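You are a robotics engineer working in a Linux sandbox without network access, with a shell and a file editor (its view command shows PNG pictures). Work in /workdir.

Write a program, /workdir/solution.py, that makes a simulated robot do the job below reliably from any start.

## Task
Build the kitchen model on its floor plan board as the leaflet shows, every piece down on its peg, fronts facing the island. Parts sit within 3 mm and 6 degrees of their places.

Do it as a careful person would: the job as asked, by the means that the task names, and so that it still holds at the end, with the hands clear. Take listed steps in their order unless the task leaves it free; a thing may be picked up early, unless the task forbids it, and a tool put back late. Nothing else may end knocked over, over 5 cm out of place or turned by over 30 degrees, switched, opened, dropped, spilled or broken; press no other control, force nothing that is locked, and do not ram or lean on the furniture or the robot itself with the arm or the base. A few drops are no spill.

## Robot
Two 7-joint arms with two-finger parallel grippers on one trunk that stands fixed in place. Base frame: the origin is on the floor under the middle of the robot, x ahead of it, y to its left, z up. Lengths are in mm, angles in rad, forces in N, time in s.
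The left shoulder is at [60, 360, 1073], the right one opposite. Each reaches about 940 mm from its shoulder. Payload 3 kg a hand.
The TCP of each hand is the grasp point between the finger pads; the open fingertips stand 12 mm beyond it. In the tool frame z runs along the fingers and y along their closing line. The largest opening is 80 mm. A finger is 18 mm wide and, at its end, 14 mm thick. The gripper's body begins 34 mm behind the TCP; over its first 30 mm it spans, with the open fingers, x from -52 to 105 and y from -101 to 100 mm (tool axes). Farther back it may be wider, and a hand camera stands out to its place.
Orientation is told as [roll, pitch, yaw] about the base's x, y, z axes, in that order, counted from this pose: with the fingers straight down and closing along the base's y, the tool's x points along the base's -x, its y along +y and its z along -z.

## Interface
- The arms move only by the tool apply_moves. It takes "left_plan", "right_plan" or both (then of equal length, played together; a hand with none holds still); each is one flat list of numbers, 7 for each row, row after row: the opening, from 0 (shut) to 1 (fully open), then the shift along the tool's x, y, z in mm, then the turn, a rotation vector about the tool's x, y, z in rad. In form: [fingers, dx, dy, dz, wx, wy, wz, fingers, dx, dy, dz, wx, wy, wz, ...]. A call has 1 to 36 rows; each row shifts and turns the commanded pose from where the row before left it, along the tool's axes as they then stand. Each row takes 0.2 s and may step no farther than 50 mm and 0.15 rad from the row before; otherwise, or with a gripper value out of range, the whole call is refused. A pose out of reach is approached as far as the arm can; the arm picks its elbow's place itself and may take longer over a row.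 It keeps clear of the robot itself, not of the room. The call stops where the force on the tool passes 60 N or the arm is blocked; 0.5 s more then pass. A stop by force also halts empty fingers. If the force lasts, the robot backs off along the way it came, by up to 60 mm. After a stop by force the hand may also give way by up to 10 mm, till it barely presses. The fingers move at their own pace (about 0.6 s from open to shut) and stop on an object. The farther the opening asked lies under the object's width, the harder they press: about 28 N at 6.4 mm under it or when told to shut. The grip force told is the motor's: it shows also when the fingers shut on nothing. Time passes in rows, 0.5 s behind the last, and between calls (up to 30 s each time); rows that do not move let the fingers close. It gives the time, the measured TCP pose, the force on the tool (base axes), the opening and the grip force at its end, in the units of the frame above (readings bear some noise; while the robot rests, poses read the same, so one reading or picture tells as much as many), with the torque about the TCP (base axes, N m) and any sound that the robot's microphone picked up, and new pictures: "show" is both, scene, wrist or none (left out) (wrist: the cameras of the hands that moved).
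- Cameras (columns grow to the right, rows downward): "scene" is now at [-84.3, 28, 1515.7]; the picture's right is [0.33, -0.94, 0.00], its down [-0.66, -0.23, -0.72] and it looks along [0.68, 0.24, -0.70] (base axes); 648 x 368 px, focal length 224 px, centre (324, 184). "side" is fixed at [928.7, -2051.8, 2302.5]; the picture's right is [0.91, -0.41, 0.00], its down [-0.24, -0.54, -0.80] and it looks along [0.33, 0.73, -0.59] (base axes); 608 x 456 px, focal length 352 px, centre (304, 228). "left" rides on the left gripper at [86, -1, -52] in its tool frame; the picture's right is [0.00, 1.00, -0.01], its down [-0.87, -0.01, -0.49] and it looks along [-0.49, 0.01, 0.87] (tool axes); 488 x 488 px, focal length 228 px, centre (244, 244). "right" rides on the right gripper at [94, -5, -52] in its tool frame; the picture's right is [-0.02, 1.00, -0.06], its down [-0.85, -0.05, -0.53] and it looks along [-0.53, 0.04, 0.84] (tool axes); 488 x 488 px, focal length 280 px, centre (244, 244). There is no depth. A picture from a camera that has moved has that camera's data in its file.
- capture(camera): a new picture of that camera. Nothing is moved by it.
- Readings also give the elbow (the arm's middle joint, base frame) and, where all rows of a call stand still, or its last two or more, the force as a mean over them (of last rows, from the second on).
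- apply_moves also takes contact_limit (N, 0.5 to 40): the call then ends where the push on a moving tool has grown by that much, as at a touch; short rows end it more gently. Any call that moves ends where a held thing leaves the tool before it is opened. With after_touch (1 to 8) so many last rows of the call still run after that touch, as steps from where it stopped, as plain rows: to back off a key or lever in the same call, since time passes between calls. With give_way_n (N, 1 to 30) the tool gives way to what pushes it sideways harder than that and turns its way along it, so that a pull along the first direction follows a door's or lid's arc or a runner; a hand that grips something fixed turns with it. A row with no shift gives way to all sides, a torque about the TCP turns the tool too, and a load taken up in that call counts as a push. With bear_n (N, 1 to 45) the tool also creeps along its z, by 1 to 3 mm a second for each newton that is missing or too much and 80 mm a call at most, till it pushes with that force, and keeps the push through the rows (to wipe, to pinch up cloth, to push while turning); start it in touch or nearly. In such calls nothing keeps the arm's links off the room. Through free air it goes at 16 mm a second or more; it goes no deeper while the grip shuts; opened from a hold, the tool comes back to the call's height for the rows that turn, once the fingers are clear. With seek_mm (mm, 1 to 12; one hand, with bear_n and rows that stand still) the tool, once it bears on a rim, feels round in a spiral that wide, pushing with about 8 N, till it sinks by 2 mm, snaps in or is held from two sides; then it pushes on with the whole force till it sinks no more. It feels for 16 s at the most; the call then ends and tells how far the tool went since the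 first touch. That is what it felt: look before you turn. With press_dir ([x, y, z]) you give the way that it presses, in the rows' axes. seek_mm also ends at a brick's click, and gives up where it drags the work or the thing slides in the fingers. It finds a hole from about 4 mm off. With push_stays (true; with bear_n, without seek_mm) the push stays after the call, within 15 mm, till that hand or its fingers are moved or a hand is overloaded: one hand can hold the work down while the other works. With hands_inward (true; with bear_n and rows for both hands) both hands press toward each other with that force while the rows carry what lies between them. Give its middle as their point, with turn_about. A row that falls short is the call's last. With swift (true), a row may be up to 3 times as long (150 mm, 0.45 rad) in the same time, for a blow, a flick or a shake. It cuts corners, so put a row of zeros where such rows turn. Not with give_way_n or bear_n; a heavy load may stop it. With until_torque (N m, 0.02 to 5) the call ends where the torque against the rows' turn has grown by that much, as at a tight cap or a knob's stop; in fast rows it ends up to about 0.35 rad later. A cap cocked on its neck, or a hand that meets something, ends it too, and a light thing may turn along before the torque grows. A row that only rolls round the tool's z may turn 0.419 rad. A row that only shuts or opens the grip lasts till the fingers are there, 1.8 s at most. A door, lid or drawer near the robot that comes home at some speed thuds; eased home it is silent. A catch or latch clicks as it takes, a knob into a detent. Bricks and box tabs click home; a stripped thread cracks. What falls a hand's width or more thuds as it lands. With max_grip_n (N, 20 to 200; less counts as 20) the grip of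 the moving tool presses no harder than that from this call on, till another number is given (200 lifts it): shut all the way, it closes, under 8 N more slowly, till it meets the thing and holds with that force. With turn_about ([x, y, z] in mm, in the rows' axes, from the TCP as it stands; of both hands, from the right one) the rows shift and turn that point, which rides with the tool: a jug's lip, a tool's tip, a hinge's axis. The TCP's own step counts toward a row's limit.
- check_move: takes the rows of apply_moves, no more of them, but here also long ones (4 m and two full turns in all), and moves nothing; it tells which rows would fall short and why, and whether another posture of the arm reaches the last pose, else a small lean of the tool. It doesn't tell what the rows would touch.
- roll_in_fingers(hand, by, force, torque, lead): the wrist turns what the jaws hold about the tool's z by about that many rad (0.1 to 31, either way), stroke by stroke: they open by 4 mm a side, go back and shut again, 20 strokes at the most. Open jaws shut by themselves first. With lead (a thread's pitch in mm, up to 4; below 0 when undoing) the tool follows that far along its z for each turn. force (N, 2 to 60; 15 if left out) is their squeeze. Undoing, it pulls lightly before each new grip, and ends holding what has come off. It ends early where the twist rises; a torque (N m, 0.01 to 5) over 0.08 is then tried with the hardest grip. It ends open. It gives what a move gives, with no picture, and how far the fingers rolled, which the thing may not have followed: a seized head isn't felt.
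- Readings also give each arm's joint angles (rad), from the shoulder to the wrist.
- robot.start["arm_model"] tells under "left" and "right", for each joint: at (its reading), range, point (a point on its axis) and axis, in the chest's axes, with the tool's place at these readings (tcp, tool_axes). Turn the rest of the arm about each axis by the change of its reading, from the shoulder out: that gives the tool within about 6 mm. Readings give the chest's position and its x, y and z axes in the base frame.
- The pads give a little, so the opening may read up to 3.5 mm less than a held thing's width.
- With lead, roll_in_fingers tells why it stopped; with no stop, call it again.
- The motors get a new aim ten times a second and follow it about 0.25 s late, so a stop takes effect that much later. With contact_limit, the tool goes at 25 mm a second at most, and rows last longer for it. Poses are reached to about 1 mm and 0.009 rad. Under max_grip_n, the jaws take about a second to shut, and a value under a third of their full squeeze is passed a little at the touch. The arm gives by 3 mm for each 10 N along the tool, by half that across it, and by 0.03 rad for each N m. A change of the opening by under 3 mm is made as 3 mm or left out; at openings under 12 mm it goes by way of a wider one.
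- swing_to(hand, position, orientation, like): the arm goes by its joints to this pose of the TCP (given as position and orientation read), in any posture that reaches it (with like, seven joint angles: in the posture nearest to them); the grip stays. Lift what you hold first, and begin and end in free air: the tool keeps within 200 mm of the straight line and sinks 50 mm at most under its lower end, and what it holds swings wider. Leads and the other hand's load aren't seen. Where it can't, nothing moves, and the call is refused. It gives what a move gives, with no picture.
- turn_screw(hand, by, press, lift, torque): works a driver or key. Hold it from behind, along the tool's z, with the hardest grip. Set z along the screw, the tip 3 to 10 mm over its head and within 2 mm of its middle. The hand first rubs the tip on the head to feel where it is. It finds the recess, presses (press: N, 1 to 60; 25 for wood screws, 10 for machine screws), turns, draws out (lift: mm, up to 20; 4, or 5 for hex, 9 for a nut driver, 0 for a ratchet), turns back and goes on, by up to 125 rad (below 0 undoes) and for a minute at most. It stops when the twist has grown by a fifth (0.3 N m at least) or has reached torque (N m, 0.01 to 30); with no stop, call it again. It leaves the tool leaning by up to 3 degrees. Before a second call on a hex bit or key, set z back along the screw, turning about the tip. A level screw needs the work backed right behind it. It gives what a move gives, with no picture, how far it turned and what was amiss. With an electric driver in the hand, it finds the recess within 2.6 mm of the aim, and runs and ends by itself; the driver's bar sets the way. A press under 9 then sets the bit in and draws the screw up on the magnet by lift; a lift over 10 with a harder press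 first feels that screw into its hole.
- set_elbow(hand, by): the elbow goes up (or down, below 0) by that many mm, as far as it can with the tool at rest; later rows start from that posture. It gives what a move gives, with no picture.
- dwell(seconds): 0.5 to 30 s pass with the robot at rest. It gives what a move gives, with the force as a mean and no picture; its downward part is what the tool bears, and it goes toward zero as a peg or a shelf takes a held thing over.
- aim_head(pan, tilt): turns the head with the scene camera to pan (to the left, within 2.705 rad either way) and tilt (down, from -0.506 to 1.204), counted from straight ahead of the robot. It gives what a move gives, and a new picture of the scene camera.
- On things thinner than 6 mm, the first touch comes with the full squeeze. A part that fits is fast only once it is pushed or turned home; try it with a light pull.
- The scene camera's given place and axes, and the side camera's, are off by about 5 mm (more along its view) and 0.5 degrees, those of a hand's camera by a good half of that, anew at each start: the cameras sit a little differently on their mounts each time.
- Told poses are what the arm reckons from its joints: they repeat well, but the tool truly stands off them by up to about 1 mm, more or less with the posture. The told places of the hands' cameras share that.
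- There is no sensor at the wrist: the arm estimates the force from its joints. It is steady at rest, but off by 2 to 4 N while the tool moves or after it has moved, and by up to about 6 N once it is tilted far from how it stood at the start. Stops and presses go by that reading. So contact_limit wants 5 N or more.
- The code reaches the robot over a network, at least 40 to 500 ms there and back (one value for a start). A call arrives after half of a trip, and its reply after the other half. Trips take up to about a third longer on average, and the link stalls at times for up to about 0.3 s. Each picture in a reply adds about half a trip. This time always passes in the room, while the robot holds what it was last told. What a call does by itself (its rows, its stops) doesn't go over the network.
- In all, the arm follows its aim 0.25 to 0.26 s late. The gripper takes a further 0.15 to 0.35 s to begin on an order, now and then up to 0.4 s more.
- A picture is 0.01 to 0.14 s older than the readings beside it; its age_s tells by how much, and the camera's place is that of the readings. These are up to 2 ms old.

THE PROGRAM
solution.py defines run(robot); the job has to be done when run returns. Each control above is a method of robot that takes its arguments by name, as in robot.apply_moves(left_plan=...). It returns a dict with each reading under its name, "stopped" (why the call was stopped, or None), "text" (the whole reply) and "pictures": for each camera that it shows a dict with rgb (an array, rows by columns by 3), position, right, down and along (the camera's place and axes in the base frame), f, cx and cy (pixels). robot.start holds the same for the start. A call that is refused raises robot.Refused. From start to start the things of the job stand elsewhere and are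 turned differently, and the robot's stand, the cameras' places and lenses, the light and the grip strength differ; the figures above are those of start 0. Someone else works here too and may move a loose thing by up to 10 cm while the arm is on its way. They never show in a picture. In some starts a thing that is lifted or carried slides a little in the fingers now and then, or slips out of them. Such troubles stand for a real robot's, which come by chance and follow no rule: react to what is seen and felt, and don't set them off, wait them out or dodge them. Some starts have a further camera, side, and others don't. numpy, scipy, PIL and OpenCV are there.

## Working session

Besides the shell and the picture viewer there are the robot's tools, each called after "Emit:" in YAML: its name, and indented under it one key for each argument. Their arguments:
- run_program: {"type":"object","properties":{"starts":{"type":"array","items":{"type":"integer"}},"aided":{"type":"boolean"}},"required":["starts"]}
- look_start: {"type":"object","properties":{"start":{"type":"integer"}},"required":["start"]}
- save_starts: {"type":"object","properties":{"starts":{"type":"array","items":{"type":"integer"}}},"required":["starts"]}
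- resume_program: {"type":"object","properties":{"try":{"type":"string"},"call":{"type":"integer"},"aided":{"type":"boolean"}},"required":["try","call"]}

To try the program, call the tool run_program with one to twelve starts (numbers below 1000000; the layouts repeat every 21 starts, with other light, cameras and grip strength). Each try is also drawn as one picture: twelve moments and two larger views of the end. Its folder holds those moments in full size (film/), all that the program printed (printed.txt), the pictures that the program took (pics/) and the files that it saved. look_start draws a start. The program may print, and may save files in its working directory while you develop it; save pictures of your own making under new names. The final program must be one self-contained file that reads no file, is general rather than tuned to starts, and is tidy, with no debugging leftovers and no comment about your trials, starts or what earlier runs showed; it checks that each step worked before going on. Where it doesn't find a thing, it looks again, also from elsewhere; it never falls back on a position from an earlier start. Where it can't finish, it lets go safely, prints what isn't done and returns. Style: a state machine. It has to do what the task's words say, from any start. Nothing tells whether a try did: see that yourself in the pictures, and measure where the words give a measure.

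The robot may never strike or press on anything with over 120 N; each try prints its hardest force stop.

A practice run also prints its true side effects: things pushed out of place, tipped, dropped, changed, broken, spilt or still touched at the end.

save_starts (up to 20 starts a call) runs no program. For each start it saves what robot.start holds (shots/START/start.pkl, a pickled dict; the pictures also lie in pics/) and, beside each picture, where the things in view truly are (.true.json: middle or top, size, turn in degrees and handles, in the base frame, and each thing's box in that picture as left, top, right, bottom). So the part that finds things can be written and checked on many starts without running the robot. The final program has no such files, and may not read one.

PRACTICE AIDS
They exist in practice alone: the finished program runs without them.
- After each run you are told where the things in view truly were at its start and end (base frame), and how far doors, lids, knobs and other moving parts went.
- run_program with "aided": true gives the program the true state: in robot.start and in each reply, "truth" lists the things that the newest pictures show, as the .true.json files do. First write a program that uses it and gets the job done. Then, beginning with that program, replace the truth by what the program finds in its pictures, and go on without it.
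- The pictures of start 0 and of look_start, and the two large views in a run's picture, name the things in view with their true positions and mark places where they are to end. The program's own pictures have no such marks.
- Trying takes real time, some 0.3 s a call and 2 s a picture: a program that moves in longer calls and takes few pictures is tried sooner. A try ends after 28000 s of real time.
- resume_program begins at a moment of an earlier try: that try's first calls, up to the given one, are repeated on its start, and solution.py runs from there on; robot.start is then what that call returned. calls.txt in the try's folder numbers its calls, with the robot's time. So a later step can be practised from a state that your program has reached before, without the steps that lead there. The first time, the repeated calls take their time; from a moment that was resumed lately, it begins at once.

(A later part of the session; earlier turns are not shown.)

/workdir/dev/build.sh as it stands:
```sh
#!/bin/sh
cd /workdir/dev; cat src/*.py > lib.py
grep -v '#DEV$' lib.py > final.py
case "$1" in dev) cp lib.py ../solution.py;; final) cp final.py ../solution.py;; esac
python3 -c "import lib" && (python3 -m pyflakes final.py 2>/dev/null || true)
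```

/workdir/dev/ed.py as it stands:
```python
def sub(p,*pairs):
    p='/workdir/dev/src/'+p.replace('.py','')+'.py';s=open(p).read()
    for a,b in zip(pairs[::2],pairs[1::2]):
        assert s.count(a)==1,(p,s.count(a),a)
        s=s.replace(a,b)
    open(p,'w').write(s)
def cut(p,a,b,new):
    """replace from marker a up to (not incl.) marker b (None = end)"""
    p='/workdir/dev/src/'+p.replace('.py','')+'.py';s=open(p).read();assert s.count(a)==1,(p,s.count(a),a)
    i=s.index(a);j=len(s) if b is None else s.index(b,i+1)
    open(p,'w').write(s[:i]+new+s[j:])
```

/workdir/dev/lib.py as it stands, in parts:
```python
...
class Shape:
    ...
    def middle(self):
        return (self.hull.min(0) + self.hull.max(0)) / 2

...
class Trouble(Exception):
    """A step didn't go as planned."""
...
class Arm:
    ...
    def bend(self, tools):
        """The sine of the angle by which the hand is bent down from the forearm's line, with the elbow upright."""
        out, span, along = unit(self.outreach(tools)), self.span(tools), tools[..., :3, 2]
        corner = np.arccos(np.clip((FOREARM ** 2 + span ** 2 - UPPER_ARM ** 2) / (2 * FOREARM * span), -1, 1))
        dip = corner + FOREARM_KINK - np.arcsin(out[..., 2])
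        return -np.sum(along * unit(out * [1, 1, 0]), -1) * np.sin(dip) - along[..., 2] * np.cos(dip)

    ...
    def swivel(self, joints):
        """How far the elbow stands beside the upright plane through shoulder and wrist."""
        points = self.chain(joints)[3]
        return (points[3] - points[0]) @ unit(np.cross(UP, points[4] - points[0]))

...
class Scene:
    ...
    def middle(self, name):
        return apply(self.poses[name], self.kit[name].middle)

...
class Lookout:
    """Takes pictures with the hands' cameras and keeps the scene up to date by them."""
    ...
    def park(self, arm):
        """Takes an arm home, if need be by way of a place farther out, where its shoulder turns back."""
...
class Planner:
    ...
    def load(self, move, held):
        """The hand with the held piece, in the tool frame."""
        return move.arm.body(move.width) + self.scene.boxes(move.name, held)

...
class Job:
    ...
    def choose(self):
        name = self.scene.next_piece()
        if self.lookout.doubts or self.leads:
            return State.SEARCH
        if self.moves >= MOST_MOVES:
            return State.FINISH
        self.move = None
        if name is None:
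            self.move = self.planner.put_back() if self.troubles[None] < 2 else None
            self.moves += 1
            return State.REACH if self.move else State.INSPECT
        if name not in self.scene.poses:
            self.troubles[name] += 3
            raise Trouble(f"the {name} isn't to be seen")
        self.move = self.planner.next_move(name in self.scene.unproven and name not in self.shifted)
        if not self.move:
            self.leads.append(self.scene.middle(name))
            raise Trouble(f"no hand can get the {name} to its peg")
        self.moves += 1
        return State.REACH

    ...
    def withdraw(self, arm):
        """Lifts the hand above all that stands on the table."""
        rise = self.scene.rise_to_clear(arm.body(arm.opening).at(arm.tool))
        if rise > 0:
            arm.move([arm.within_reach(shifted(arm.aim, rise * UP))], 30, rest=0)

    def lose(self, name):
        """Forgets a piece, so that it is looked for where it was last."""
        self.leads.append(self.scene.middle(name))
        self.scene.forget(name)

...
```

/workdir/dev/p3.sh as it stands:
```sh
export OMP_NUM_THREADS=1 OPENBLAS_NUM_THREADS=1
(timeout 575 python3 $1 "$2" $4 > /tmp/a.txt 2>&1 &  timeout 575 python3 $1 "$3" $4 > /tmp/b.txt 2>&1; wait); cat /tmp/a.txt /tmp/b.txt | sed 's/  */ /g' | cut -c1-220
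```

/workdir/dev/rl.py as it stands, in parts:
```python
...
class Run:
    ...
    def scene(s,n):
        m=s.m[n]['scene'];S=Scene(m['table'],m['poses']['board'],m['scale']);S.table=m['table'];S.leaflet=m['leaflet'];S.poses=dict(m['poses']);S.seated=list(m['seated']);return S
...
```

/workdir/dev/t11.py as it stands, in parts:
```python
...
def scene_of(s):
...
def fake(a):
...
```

```bash
cd /workdir/dev; sed -n 1,330p src/65_plan.py | grep -v '#DEV$'
```

```text
# ---------------------------------------------------------------- planning

STOP_COST, BLOCKER_COST = 4.0, 6.0      # of setting a piece down on the way, and of moving another one aside


class State(enum.Enum):
    OVERVIEW = enum.auto()      # find the table and the board
    CALIBRATE = enum.auto()     # measure the board and the hands' cameras
    SEARCH = enum.auto()        # look for what is missing or in doubt
    CHOOSE = enum.auto()        # plan the next move
    REACH = enum.auto()         # go above the piece and see that all is in place
    SLIDE = enum.auto()         # draw a wall that lies on its face to where it can be taken
    SHOVE = enum.auto()         # push that wall against the room's wall
    SCOOP = enum.auto()         # take it up by one side
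    GRASP = enum.auto()         # take the piece and lift it
    CARRY = enum.auto()         # bring it above its seat or a free place
    SEAT = enum.auto()          # lower it on its peg
    SET_DOWN = enum.auto()      # lower it on a free place
    RELEASE = enum.auto()       # let go and see how it stands
    RECOVER = enum.auto()       # free the hand after a trouble
    INSPECT = enum.auto()       # look the whole model over
    FINISH = enum.auto()        # take the hands away and report


@dataclasses.dataclass
class Move:
    """One pick and place or, without a grip, a push."""

    action: State               # what the hand does once it has reached the piece
    name: str
    arm: Arm
    stroke: list                # tool poses and openings, from where the fingers go down to where they shut
    width: float = 0.0
    grip: np.ndarray = None     # the tool pose in the piece's frame
    target: np.ndarray = None   # where the piece is set down, if not on its seat
    turn: np.ndarray = None     # how it is turned on its seat, if it fits in several ways
    settles: bool = False       # whether it may tip or roll when it is let go

    entry = property(lambda self: self.stroke[0][0])
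    opening = property(lambda self: self.stroke[0][1])
    tools = property(lambda self: [tool for tool, _ in self.stroke])
    tool = property(lambda self: self.stroke[-1][0])


class Planner:
    """Finds the next move for a piece. Its lists of grips hold the left arm's, then the right arm's."""

    def __init__(self, scene, arms):
        self.scene, self.arms = scene, arms
        self.grips = {name: Grips(name, scene.kit[name], scene.scale) for name in PIECES}
        self.setbacks = []      # hands and tool poses that didn't work out, each with a cost

    def rate(self, name, places, obstacles, among=True):
        among = np.split(np.broadcast_to(among, 2 * len(self.grips[name].poses)), 2)
        rated = [self.grips[name].rate(arm, places, obstacles, self.scene.floor, pick)
                 for arm, pick in zip(self.arms, among)]
        return (np.hstack([costs + self.reluctance(arm, tools) for arm, (costs, tools) in zip(self.arms, rated)]),
                np.hstack([tools for _, tools in rated]))

    def reluctance(self, arm, tools):
        """What earlier setbacks add to the cost of the tool poses; too many rule them out."""
        total = sum((cost * ramp(np.linalg.norm((tools - tool) * [90, 90, 90, 1], axis=(-2, -1)), 40, 10)
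                     for hand, tool, cost in self.setbacks if hand == arm.hand), np.zeros(tools.shape[:-2]))
        return np.where(total > 16, np.inf, total)

    def fixtures(self, name):
        """What will be in the way for certain when it is the piece's turn."""
        scene = self.scene
        return scene.things(name, *scene.loose()) + Boxes.union(
            scene.boxes(other, scene.seat(other)) for other in earlier(name) if other not in scene.seated)

    def picks(self, name, obstacles, tilting):
        """The cost of each grip where the piece is now, its tool pose and, if tilted, the fingers' share of the tilt."""
        T, grips = self.scene.poses[name], self.grips[name]
        costs, tools = (rows[0] for rows in self.rate(name, [T], obstacles))
        shares = np.zeros(len(costs))
        for tilt in (-0.2, 0.2, -0.35, 0.35, -0.52, 0.52) if tilting else ():
            rated = [grips.rate_tilted(arm, T, tilt, obstacles, self.scene.floor) for arm in self.arms]
            tilted, ends, firsts = map(np.concatenate, zip(*rated))
            tilted += np.concatenate([self.reluctance(arm, part[1]) for arm, part in zip(self.arms, rated)])
            better = tilted < costs
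            costs[better], tools[better], shares[better] = tilted[better], ends[better], firsts[better]
        return costs, tools, shares

    def hindrance(self, name, points):
        """How much the piece, left at each point, would be in the way of those that come before it."""
        scene, total = self.scene, np.zeros(len(points))
        for other in earlier(name):
            if other in scene.loose():
                for T in (scene.poses[other], scene.seat(other)):
                    higher = scene.floor + scene.kit[name].size[2] > scene.boxes(other, T).top() + 20
                    total += ramp(np.linalg.norm(points[:, :2] - T[:2, 3], axis=1), 165 if higher else 80, 60)
        return 2 * total

    def spots(self, name, count, staying):
        """Free points of the table or the board to set a piece down on, and a cost for each."""
        scene, shape = self.scene, self.scene.kit[name]
        radius = np.linalg.norm(shape.size[:2]) / 2
        half = np.array(TABLE_SIZE) / 2 - radius - 20
        points = apply(scene.table, level_grid(-half, half, 15, 0)).reshape(-1, 3)
        points[:, 2] = scene.floor_at(points)
        rim = np.abs((np.abs(apply(inv(scene.board), points)[:, :2]) - scene.kit["board"].size[:2] / 2).max(1))
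        things = scene.screens(name) + scene.boxes("board")[1:] + ROOM.at(scene.table)
        room = np.minimum(things.distances(points + 4 * UP), rim + 4) - radius
        heads = things.distances(points + (shape.size[2] + 36) * UP)
        tools = np.array([pose(point + shape.size[2] * UP, FINGERS_DOWN) for point in points])
        reach = sum(ramp(arm.span(tools), SPAN[1] + 60, SPAN[1] - 10) for arm in self.arms)
        detour = sum(np.linalg.norm(points - T[:3, 3], axis=1) for T in (scene.poses[name], scene.seat(name)))
        edge = ramp((np.abs(apply(inv(scene.table), points)[:, :2]) - half).max(1), -60, 0)
        costs = ramp(room, 35, 8) + edge + detour / 500 + staying * self.hindrance(name, points)
        order = np.where((room > 8) & (reach > 0), costs + 2 * ramp(heads, 120, 40) - reach, np.inf)
        for _ in range(count):
            i = order.argmin()
            if np.isfinite(order[i]):
                yield points[i], costs[i]
            order[np.linalg.norm(points - points[i], axis=1) < 65] = np.inf

    def places(self, name, turns, count, avoid=None):
        """For each free point and each way to rest there: the piece's poses, turned all round, and their cost."""
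        scene, shape = self.scene, self.scene.kit[name]
        others = scene.screens(name) + scene.boxes("board")[1:] + (avoid or Boxes()).grown(8)
        for (point, cost), R in itertools.product(self.spots(name, count, avoid is not None), turns):
            alike = turns_alike(name) if abs(R[2, 2]) > 0.99 else 1
            turned = [shape.resting(rot_z(yaw) @ R, point) for yaw in np.arange(0, 6.2 / alike, np.pi / 6)]
            nearby = others + scene.boxes("board")[:int(point[2] < scene.floor + 1)]
            turned = [T for T in turned if shape.boxes.at(T).gap(nearby, 10) > 8]
            if turned:
                yield turned, cost + STOP_COST

    def stops(self, name, count, among, avoid):
        """Places to stand a piece at, the cost of each, and the cost of each grip there."""
        places, costs, rows = [], [], [np.zeros((0, 2 * len(self.grips[name].poses)))]
        for turned, cost in self.places(name, [np.eye(3)], count, avoid):
            places, costs = places + turned, costs + [cost] * len(turned)
            rows.append(self.rate(name, turned, self.scene.things(name), among)[0])
        return places, np.array(costs), np.concatenate(rows)

    def route(self, name, picks, seats, avoid):
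        """The first move of the cheapest way to the seat or, with boxes to avoid, to a place clear of them."""
        costs, tools, shares = picks
        to_go, targets = np.where(avoid is None, seats, np.inf), [None] * len(seats)
        handy = cheapest(costs) | cheapest(seats)
        for count, among in ((14, handy), (5, True)):
            if (costs + to_go).min() < (7 if among is handy else np.inf):
                break
            places, extras, table = self.stops(name, count, among, avoid)
            if not places:
                continue
            later = np.minimum((table + seats).min(1), table.min(1) + 2 * STOP_COST + 2)
            values = extras + np.where(avoid is None, np.inf, later)
            for _ in range(3):
                values = np.minimum(values, (table + to_go).min(1) + extras)
                options = table + values[:, None]
                for i in np.flatnonzero(options.min(0) < to_go):
                    to_go[i], targets[i] = options[:, i].min(), places[options[:, i].argmin()]
        i = (costs + to_go).argmin()
        return self.move(name, i, tools[i], shares[i], targets[i]) if np.isfinite(costs[i] + to_go[i]) else None

    def move(self, name, i, tool, share, target):
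        """The move with the grip of that number."""
        scene, grips = self.scene, self.grips[name]
        side, number = divmod(i, len(grips.poses))
        arm, width = self.arms[side], grips.widths[number]
        grip = min(grips.alike @ grips.poses[number], key=lambda grip: apart(scene.poses[name] @ grip, tool)[1])
        place = scene.seat(name) if target is None else target
        end = self.rate(name, [place], scene.things(name), np.arange(2 * len(grips.poses)) == i)[1][0, i] @ inv(grip)
        tilt = apart(scene.poses[name] @ grip, tool)[1]
        stroke = (grips.tilting(scene.poses[name], grip, tool, width, share) if tilt > 0.1
                  else [(tool, self.opening(name, arm, tool, width))])
        return Move(State.GRASP, name, arm, stroke, width, grip, None if target is None else end, inv(place) @ end)

    def opening(self, name, arm, tool, width):
        """How far the fingers have room to open round a piece."""
        gaps = np.minimum(FULL_GAP, width + FINGER_PLAY + np.arange(11))
        rooms = np.array([arm.body(gap)[:4].at(tool).gap(self.scene.things(name)) for gap in gaps])
        return gaps[np.minimum.accumulate(rooms > np.minimum(rooms[0] - 0.3, (gaps - width) / 2))].max()

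    def has_room(self, move, tool):
        hand = move.arm.body(move.width + FINGER_PLAY - 2).at(tool) + move.arm.wrist_boxes(tool[None])
        things = self.scene.things(move.name)
        return (hand.gap(things) > -0.5 and move.arm.reaches(tool, -3)
                and self.grips[move.name].pad_room(tool[None], move.width, things)[0] > -0.5)

    def approach(self, name, T, load):
        """The level shift that keeps a load best off its neighbours at a place, and the rise that takes it above them."""
        others = self.scene.screens(name)
        shifts = [np.zeros(3), *lifted(circle(6, sides=8), 0) @ self.scene.board[:3, :3].T]
        aside = max(shifts, key=lambda shift: load.at(pose(shift + 14 * UP)).gap(others, 7))
        near = self.scene.boxes(name, T).gaps(others, 25).min(0) < 22
        return aside, others[near].top() + 12 - self.scene.boxes(name, T).bottom() if near.any() else 0

    def way_in(self, move):
        """The journey of the empty hand to above the piece."""
        body = move.arm.body(move.opening)
        above = move.arm.within_reach(shifted(move.entry, max(self.scene.rise_to_clear(body.at(move.entry)), 40) * UP))
        return Journey(above, body, self.scene.things() + self.scene.top(), (*move.arm.sweep(above, move.entry), *move.tools),
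                       self.scene.headroom())

    def goal(self, move, held):
        """The tool pose that has the held piece at its target."""
        return (self.scene.seat(move.name) @ move.turn if move.target is None else move.target) @ inv(held)

    def load(self, move, held):
        """The hand with the held piece, in the tool frame."""
        return move.arm.body(move.width) + self.scene.boxes(move.name, held)

    def sag(self, move, held, tool):
        """How far the held piece could slide down in the fingers at that tool pose."""
        return sag_of(self.scene.kit[move.name], held, -tool[2, :3])

    def lift(self, move, held, tool):
        return move.arm.within_reach(shifted(tool, (self.sag(move, held, tool) + 14) * UP))

    def way_over(self, move, held, high):
        """The journey of the held piece to just above its peg, or so high that it clears all even if it slides."""
        scene, goal, load = self.scene, self.goal(move, held), self.load(move, held)
        aside, rise = self.approach(move.name, goal @ held, load.at(goal))
        height = peg_height(move.name) * scene.scale + 6
        if high:
            sag = self.sag(move, held, goal)
            height = max(rise, height) + max(sag, 12)
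            load += scene.boxes(move.name, shifted(held, -sag * goal[2, :3])).grown(-3)
        hover = move.arm.within_reach(shifted(goal, aside + height * UP))
        return Journey(hover, load, scene.things(move.name) + scene.top(), (goal,))

    def feasible(self, move):
        """Rehearses a move; what the arm can't do is noted as a setback."""
        arm, joints = move.arm, move.arm.joints
        journeys = [(arm.aim, self.way_in(move))]
        if move.action is State.GRASP:
            held = inv(move.grip)
            journeys.append((self.lift(move, held, move.tool), self.way_over(move, held, True)))
        for start, journey in journeys:
            joints = arm.rehearse(joints, start, journey)
            if joints is None:
                self.setbacks += [(arm.hand, journey.beyond[-1], 30.0), (arm.hand, move.tool, 2.0)]
                return False
        return True

    def prospects(self, name, places):
        """What it will cost to stand a piece up that is laid down in each of these poses."""
        standing = self.stops(name, 2, True, None)[2].min(0, initial=np.inf)
        return (self.rate(name, places, self.scene.things(name), np.isfinite(standing))[0] + standing).min(1, initial=20)

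    def refuge(self, move, held):
        """A place close by to set the held piece down at."""
        scene, name, options = self.scene, move.name, []
        for (turned, cost), rise in itertools.product(self.places(name, standing_turns(name), 6), (0, 5)):
            tools = (np.array(turned)[:, None] @ self.grips[name].alike @ inv(held)).reshape(-1, 4, 4)
            costs = hand_costs(move.arm, shifted(tools, rise * UP), move.width + FINGER_PLAY, scene.things(name), scene.floor)
            costs += cost + rise + self.reluctance(move.arm, tools)
            options += [option for option in zip(costs, tools @ held) if np.isfinite(option[0])]
        if not options:
            raise Trouble(f"there is no place to set the {name} down")
        costs, places = map(np.array, zip(*sorted(options, key=lambda option: option[0] - 8 * upright(option[1]))[:50]))
        return places[0] if upright(places[0]) else places[np.argmin(costs + self.prospects(name, places))]

    def rough_picks(self, name):
        """Moves that take a piece, even close to the room's wall or askew so that the fingers turn it; with their costs."""
        scene, grips = self.scene, self.grips[name]
        things = scene.things(name)[1:] + ROOM[:1].at(scene.table).grown(-18)
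        for skew, rise, arm in itertools.product((0, -0.25, 0.25, -0.5, 0.5, -0.7, 0.7), (0, 3, 5), self.arms):
            T = nudged(scene.poses[name], np.array([0, 0, 0, 0, 0, skew]), scene.middle(name))
            (costs,), (tools,) = grips.rate(arm, [shifted(T, rise * UP)], things, scene.floor, ~grips.by_corners | (not skew))
            for i in np.flatnonzero(np.isfinite(costs)):
                gap = min(FULL_GAP, grips.widths[i] + FINGER_PLAY + 45 * abs(skew))
                move = Move(State.GRASP, name, arm, [(tools[i], gap)], grips.widths[i], inv(T) @ tools[i])
                if not skew or arm.body(gap).at(tools[i]).gap(things + scene.boxes(name), 3) > 1:
                    yield costs[i] + 25 * abs(skew) + rise / 2 + self.reluctance(arm, tools[i]), move

    def salvage(self, name):
        """The move that brings a piece into the open, and lets it settle there from as near upright as the hand can."""
        scene, shape, options = self.scene, self.scene.kit[name], []
        play, reach = (0.03, 60) if name == "wall" else (min(0.35, 0.5 * shape.size[:2].min() / shape.size[2]), 75)
        for (cost, move), lean in itertools.product(self.rough_picks(name), np.radians(range(-reach, reach + 1, 5))):
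            T = shape.resting(rot([0, lean, 0]) @ FINGERS_DOWN @ move.grip[:3, :3].T, 0 * UP)
            tilt = np.arccos(np.clip(T[2, 2], -1, 1))
            if min(tilt, abs(tilt - np.pi / 2)) < play and move.arm.body(move.width)[4:].at(T @ move.grip).bottom() > 1:
                options += [(cost + 15 * tilt, move, T)] * bool(np.isfinite(cost))
        points, things = [point for point, _ in self.spots(name, 5, False)], scene.things(name)
        for _, move, T in sorted(options, key=lambda option: option[0])[:300]:
            rise = max(0, 1 - move.arm.body(move.width).at(T @ move.grip).bottom())
            places = np.array([pose(point + rise * UP, rot_z(yaw)) @ T for point in points for yaw in np.arange(12) * np.pi / 6])
            costs = (hand_costs(move.arm, places @ move.grip, move.width + FINGER_PLAY, things, scene.floor)
                     + self.reluctance(move.arm, places @ move.grip))
            costs[shape.boxes.at_each(places).gaps(things, 9).reshape(len(places), -1).min(1) < 8] = np.inf
            if rise < 6 and np.isfinite(costs).any():
                if T[2, 2] < 0.7:
                    costs[np.isfinite(costs)] += self.prospects(name, places[np.isfinite(costs)])
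                return dataclasses.replace(move, target=places[costs.argmin()], settles=True)
        return None

    def hand_room(self, arm, stroke):
        return Boxes.union(arm.body(gap).at(tool) + arm.wrist_boxes(tool[None]) for tool, gap in stroke)

    def scoop(self, T, finger):
        """The move that scoops the wall up where it lies against the room's wall, and the wall's poses on the way."""
        scene = self.scene
        stroke, poses = scooping(T, scene.scale, scene.floor, scene.table[:3, 1], finger)
        return Move(State.SCOOP, "wall", self.arms[0], stroke, 16 * scene.scale, inv(poses[-1]) @ stroke[-1][0]), poses

    def shoves(self, T, margin=0):
        """The moves that push the wall from that pose to be scooped up, each with its cost and the room that it needs."""
        scene, shape, arm, options = self.scene, self.scene.kit["wall"], self.arms[0], []
        way, distance = scene.table[:3, 1], scene.to_backstop(shape.boxes.at(T))
        obstacles = (scene.screens(*scene.loose()) + scene.boxes("board") + ROOM[1:].at(scene.table)).grown(margin)
        for finger in (-1, 1) if abs(T[:3, 0] @ way) > np.cos(0.16) and distance < 125 else ():
            scoop, poses = self.scoop(scene.berth(apply(T, shape.middle) + distance * way, T[:3, 2]), finger)
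            lead = np.min(apply(T, shape.hull) @ way) - np.min(apply(poses[0], shape.hull) @ way) - 3
            stroke = [(shifted(scoop.entry, ahead * way + SHOVE_HEIGHT * UP), FULL_GAP) for ahead in np.linspace(lead, 20, 5)]
            cost = max(hand_costs(arm, tool[None], gap, obstacles, scene.floor - 3)[0] for tool, gap in stroke + scoop.stroke)
            move, room = Move(State.SHOVE, "wall", arm, stroke), shape.boxes.at_each(np.array([T, *poses]))
            if room.gap(obstacles) > 1:
                options.append((cost + distance / 60 + self.reluctance(arm, move.tool) + self.reluctance(arm, scoop.tool),
                                move, room + self.hand_room(arm, stroke + scoop.stroke)))
        return [option for option in options if np.isfinite(option[0])]

    def berths(self, margin):
        """Level poses of the wall from which it can be shoved and scooped up, with the cost and the room of that."""
        scene = self.scene
        for x, distance, head in itertools.product(range(-210, 241, 30), (45, 70, 100), (-1, 1)):
            point = apply(scene.table, (x, BACKSTOP - distance - scene.kit["wall"].size[0] / 2, 0))
            level, resting = (scene.berth(point, head * scene.table[:3, 0], slope) for slope in (0, SLOPE))
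```

```bash
cd /workdir/dev; sed -n '/def raise_wall/,$p' src/65_plan.py | grep -v '#DEV$' | tail -n +11; grep -n "^MOST_\|^SLIDE_F" src/70_job.py; sed -n '/def finish/,/^def /p' src/70_job.py | grep -v '#DEV$'; cat t35.py
```

```text
    def put_back(self):
        """The move that returns the wall's rest to its place, if it has been dragged along."""
        now, place = self.scene.poses.get("rest"), self.scene.rest_place
        if now is None or place is None:
            return None
        place = min(place, place @ FLIP, key=lambda T: apart(now, T)[1])
        distance, angle = apart(now, place)
        (picks, tools), (ends, _) = (self.rate("rest", [T], self.scene.things("rest")) for T in (now, place))
        if (distance < 30 and angle < 0.3) or not np.isfinite(picks + ends).any():
            return None
        i = (picks + ends).argmin()
        return self.move("rest", i, tools[0, i], 0, place)

    def blockers(self, name, costs, tools):
        """For the grips that the fewest loose pieces stand in the way of: those pieces and the room the hand needs."""
        grips, options = self.grips[name], {}
        for i in np.argsort(costs)[:min(150, np.isfinite(costs).sum())]:
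            side, grip = divmod(i, len(grips.poses))
            arm = self.arms[side]
            hand = arm.body(grips.widths[grip] + FINGER_PLAY).at(tools[i]) + arm.wrist_boxes(tools[i:i + 1])
            names = self.touching(hand, name)
            options.setdefault(names, (costs[i] + BLOCKER_COST * (len(names) + ("wall" in names)), names, hand))
        return [option[1:] for option in sorted(options.values(), key=lambda option: option[0])[:4]]

    def touching(self, boxes, name):
        return tuple(other for other in self.scene.loose() if other != name and self.scene.boxes(other).gap(boxes, 6) < 4)

    def clearing(self, options, waiting):
        """A move that takes a piece out of the room that a hand needs."""
        for names, room in options if len(waiting) < 4 else ():
            for name in names if not set(names) & set(waiting) else ():
                move = self.plan(name, room, waiting)
                if move:
                    return move
        return None

    def plan(self, name, avoid=None, waiting=()):
        """The next move towards seating a piece or, with boxes to avoid, towards leaving it clear of them."""
        scene, waiting = self.scene, (*waiting, name)
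        things, fixed = scene.things(name), scene.things(name, *scene.loose())
        seats = self.rate(name, [scene.seat(name)], things if avoid is None else self.fixtures(name))[0][0]
        seats += 3 * STOP_COST * np.tile(self.grips[name].by_corners, 2)
        if avoid is None:
            room = scene.boxes(name, scene.seat(name))
            if self.touching(room, name):
                return self.clearing([(self.touching(room, name), room)], waiting)
            if not np.isfinite(seats).any():
                costs, tools = self.rate(name, [scene.seat(name)], fixed)
                return self.clearing(self.blockers(name, costs[0], tools[0]), waiting)
        if name == "wall" and face_down(scene.poses[name]):
            return self.raise_wall(waiting)
        for tilting in (False, True):
            picks = self.picks(name, things, tilting)
            move = np.isfinite(picks[0]).any() and self.route(name, picks, seats, avoid)
            move = move or self.clearing(self.blockers(name, *self.picks(name, fixed, tilting)[:2]), waiting)
            if move:
                return move
        return self.salvage(name) if avoid is None else None

    def proposal(self, via_table):
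        """Frees what the next piece would shut in, then goes on with that piece, if wanted by way of a free place."""
        scene, name = self.scene, self.scene.next_piece()
        fixed = scene.things(*scene.loose())
        built = fixed + scene.boxes(name, scene.seat(name))
        for other in scene.loose():
            if other != name and np.linalg.norm(scene.middle(other) - scene.seat(name)[:3, 3]) < 350:
                before, after = (self.picks(other, things, False)[0].min() for things in (fixed, built))
                move = after > max(before + 1, 5) and self.plan(other, scene.boxes(other).grown(30))
                if move:
                    return move
        via_table &= upright(scene.poses[name])
        return via_table and self.plan(name, scene.boxes(name).grown(30)) or self.plan(name)

    def next_move(self, via_table=False):
        for _ in range(24):
            move = self.proposal(via_table)
            if not move or self.feasible(move):
                return move
        return None


def cheapest(costs, count=16):
    """Marks each arm's cheapest grips."""
    return np.concatenate([part <= np.sort(part)[count] for part in np.split(costs, 2)]) & np.isfinite(costs)
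10:SLIDE_FORCES = (7, 11, 15)
11:MOST_TROUBLES, MOST_MOVES, MOST_PRESSES, MOST_INSPECTIONS = 10, 80, 9, 3
    def finish(self):
        undone = [name for name in ORDER if not self.scene or name not in self.scene.seated]
        print("Not on their pegs: " + ", ".join(undone) if undone else
              "The model is built." if self.approved else "The model is built, but not looked over.")
        if self.holding():
            arm = self.move.arm
            drop = self.planner.load(self.move, self.held).at(arm.tool).bottom() - self.scene.floor + 3
            arm.follow([shifted(arm.aim, -drop * UP)], 3, contact_limit=6)
            self.scene.poses[self.move.name] = arm.tool @ self.held
            self.let_go(self.move.width + FINGER_PLAY)
        for arm in self.arms if self.lookout else ():
            self.withdraw(arm)
        for arm in self.arms if self.lookout else ():
            self.lookout.park(arm)


def pinched(offset):
"""random fallen pieces: can the planner get them to their pegs?"""
from t11 import *
def case(i):
    rng=np.random.default_rng(i);s=[k for k in range(1,22) if k!=11][i%20];S,arms=scene_of(s)
    k=rng.integers(17);name=ORDER[k]
    for n in ORDER[:k]: S.poses[n]=S.seat(n);S.seated.append(n)
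    sh=S.kit[name];turns=standing_turns(name)+([rot([np.radians(78),0,0])] if name=='wall' else [])
    for _ in range(999):
        u=rng.uniform(0,.4);p=S.middle(name)*(1-u)+u*S.seat(name)[:3,3]+rng.normal(0,55,3);p[2]=S.floor_at(p)
        q=apply(inv(S.table),p)
        if abs(q[0])>298 or abs(q[1])>476: continue
        T=sh.resting(rot_z(rng.uniform(0,7))@turns[rng.integers(len(turns))],p)
        for dz in (0,5.6*S.scale) if p[2]>S.floor+1 else (0,):
            T=shifted(T,dz*UP);b=sh.boxes.at(T)
            if b.gap(S.screens(name)+S.boxes('board'))>-.01 and S.to_backstop(b)>0: S.poses[name]=T;return s,S,arms,name,q
def solve(S,arms,name):
    P=Planner(S,arms);out=[]
    for k in range(8):
        m=P.next_move()
        if not m: return out+['FAIL']
        if m.grip is None: return out+['slide']
        if m.target is None: return out+['ok']
        if m.settles:
            T=m.target;sh=S.kit[name];up=T[2,:3];out.append('S%d'%np.degrees(np.arccos(min(1,up[2]))))
            cands=[(R@a[:3,:3])[2] for R in standing_turns(name) for a in P.grips[name].alike];u=max(cands,key=lambda u:u@up)
            R=Rotation.align_vectors([UP],[T[:3,:3]@u])[0].as_matrix()@T[:3,:3];p=apply(T,sh.middle);p[2]=S.floor_at(p)
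            S.poses[name]=sh.resting(R,p);continue
        out.append(m.name[:4]+'~'*(len(m.stroke)>1));S.poses[m.name]=m.target
    return out+['LOOP']
if __name__=='__main__':
    LOG[0]=open('/dev/null','w');t0=time.time();C=collections.Counter()
    for i in eval(sys.argv[1]):
        if time.time()-t0>520: break
        s,S,arms,name,q=case(i);T=S.poses[name];wall=S.to_backstop(S.boxes(name));near=min((S.boxes(name).gap(S.boxes(n)),n) for n in S.poses if n!=name);t=time.time()
        try: out=solve(S,arms,name)
        except Exception as e: out=['CRASH '+repr(e)]
        C[out[-1]]+=1
        if out[-1] not in('ok','slide') or len(sys.argv)>2: print(i,'L',s,name,T[:3,3].round(),'tbl',q[:2].round(),'up',T[2,:3].round(),'wall',round(wall),'near',round(near[0]),near[1],out,round(time.time()-t),flush=True)
    print(i,dict(C))
```

```bash
cd /workdir/dev; python3 - <<'E'
from ed import *
sub('70_job','''            self.leads.append(self.scene.middle(name))
            raise Trouble(f"no hand can get''','''            self.leads.append(self.scene.middle(name))
            self.park()
            self.planner.forget_rehearsals()
            raise Trouble(f"no hand can get''')
sub('70_job','''        for arm in self.arms if self.lookout else ():
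            self.withdraw(arm)
        for arm in self.arms if self.lookout else ():
            self.lookout.park(arm)
''','''        if self.lookout:
            self.park()
''')
sub('70_job','''    def lose(self, name):''','''    def park(self):
        for arm in self.arms:
            self.withdraw(arm)
        for arm in self.arms:
            self.lookout.park(arm)

    def lose(self, name):''')
sub('65_plan','''journey.beyond[-1], 30.0)''','''journey.beyond[-1], RULED_OUT)''')
sub('65_plan','''and of moving another one aside
''','''and of moving another one aside
RULED_OUT = 30.0
''')
sub('65_plan','''    def prospects(self, name, places):''','''    def forget_rehearsals(self):
        """What an arm couldn't do from one posture it may do from another."""
        self.setbacks = [setback for setback in self.setbacks if setback[2] < RULED_OUT]

    def prospects(self, name, places):''')
E
sh build.sh; cat > t69.py <<'E'
from t11 import *
LOG[0]=open('/dev/null','w')
R=pickle.load(open('/tmp/R035.pkl','rb'))+pickle.load(open('/tmp/R032.pkl','rb'))
bad=n=0
for s in (6,9,13):
  S,arms=scene_of(s);L=Lookout(S,arms)
  for a in arms: fake(a)
  for m in R:
    if m['d'].endswith('start%d'%s) and abs(m['q1'][2])>1.3:
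        a=arms[m['hand']=='right'];a.joints=m['q1'];a.aim=a.tool=m['way'][-1];n+=1
        try: L.park(a)
        except NoWay: bad+=1;print(s,m['d'][8:11],m['n'],m['hand'],m['q1'],m['way'][-1][:3,3],a.swivel(m['q1']),a.bend(a.aim))
print(n,bad)
E
python3 t69.py
```

```text
153 0
```

```bash
cd /workdir/dev; nproc; sh p3.sh t35.py "range(0,120)" "range(120,240)"
```

```text
2
12 L 14 pantry [878. 208. 746.] tbl [126. 72.] up [0. 1. 0.] wall 419 near 49 board ['FAIL'] 4
14 L 16 drawers [651. 380. 758.] tbl [-95. 257.] up [1. 0. 0.] wall 225 near 60 board ['pant', 'sink', 'sink', 'wall', 'frid', 'wall', 'wall', 'wall', 'LOOP'] 15
27 L 8 corner [703. 544. 787.] tbl [-82. 323.] up [ 0. 0. -1.] wall 165 near 29 sink ['sink', 'frid', 'pant', 'dish', 'oven', 'micr', 'S95', 'S14', 'LOOP'] 42
30 L 12 narrow cabinet [ 491. -106. 789.] tbl [ -84. -201.] up [ 0. 0. -1.] wall 683 near 7 slab ['slab', 'left', 'wide', 'S75', 'dish', 'dish', 'narr', 'narr', 'LOOP'] 48
47 {'ok': 43, 'FAIL': 1, 'LOOP': 3}
138 L 20 pantry [712. 92. 764.] tbl [ 76. -41.] up [ 0. -1. 0.] wall 500 near 47 board ['FAIL'] 5
148 L 9 narrow cabinet [534. 363. 794.] tbl [-27. 313.] up [ 0. 0. -1.] wall 174 near 16 rest ['frid', 'wall', 'pant', 'micr', 'righ', 'wall', 'wall', 'S80', 'LOOP'] 41
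159 L 21 hob [890. -20. 746.] tbl [ 29. -247.] up [ 0. 0. -1.] wall 732 near 60 board ['FAIL'] 2
175 L 17 slab [ 606. -158. 744.] tbl [ -8. -189.] up [ 0. 0. -1.] wall 652 near 15 board ['FAIL'] 1
178 {'ok': 54, 'FAIL': 3, 'LOOP': 1}
```

```bash
cd /workdir/dev; ls; ls src; wc -l src/*; cat build.sh
```

```text
a.py
base.py
build.sh
collect.py
crops.py
ds.py
dv.py
e.py
ed.py
ends.py
ev.sh
exp1.py
exp2.py
exp3.py
exp4.py
exp5.py
exp6.py
exp7.py
exp8.py
expbase.py
faces.py
final.py
final_026.py
fitboard.py
hv.py
ik1.py
lay.py
ld.py
leaf.py
lib.py
mk7.py
mos.py
old_hunt.py
ortho0.py
p2.sh
p3.sh
par.sh
pf.py
probe.py
rf.sh
rl.py
s2.sh
seg.sh
sm.py
src
src_014
src_017
src_018
src_020
src_022
src_024
src_025
src_026
sv.py
t1.py
t10.py
t10b.py
t11.py
t12.py
t13.py
t14.py
t15.py
t16.py
t17.py
t18.py
t19.py
t2.py
t20.py
t21.py
t22.py
t23.py
t24.py
t25.py
t25b.py
t26.py
t27.py
t28.py
t29.py
t3.py
t30.py
t31.py
t32.py
t33.py
t34.py
t35.py
t36.py
t4.py
t40.py
t41.py
t42.py
t43.py
t44.py
t45.py
t46.py
t47.py
t48.py
t49.py
t49s.py
t5.py
t6.py
t60.py
t61.py
t62.py
t63.py
t64.py
t65.py
t66.py
t67.py
t68.py
t69.py
t7.py
t8.py
t9.py
tp.py
tq.py
tr.py
v1.py
viz.py
00_head.py
01_dev.py
10_shapes.py
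15_model.py
20_edges.py
30_find.py
35_hunt.py
40_arm.py
50_grips.py
60_scene.py
62_lookout.py
65_plan.py
70_job.py
   196 src/00_head.py
    46 src/01_dev.py
   179 src/10_shapes.py
   143 src/15_model.py
   314 src/20_edges.py
   127 src/30_find.py
   306 src/35_hunt.py
   421 src/40_arm.py
   225 src/50_grips.py
   105 src/60_scene.py
   211 src/62_lookout.py
   475 src/65_plan.py
   452 src/70_job.py
  3200 total
#!/bin/sh
cd /workdir/dev; cat src/*.py > lib.py
grep -v '#DEV$' lib.py > final.py
case "$1" in dev) cp lib.py ../solution.py;; final) cp final.py ../solution.py;; esac
python3 -c "import lib" && (python3 -m pyflakes final.py 2>/dev/null || true)
```

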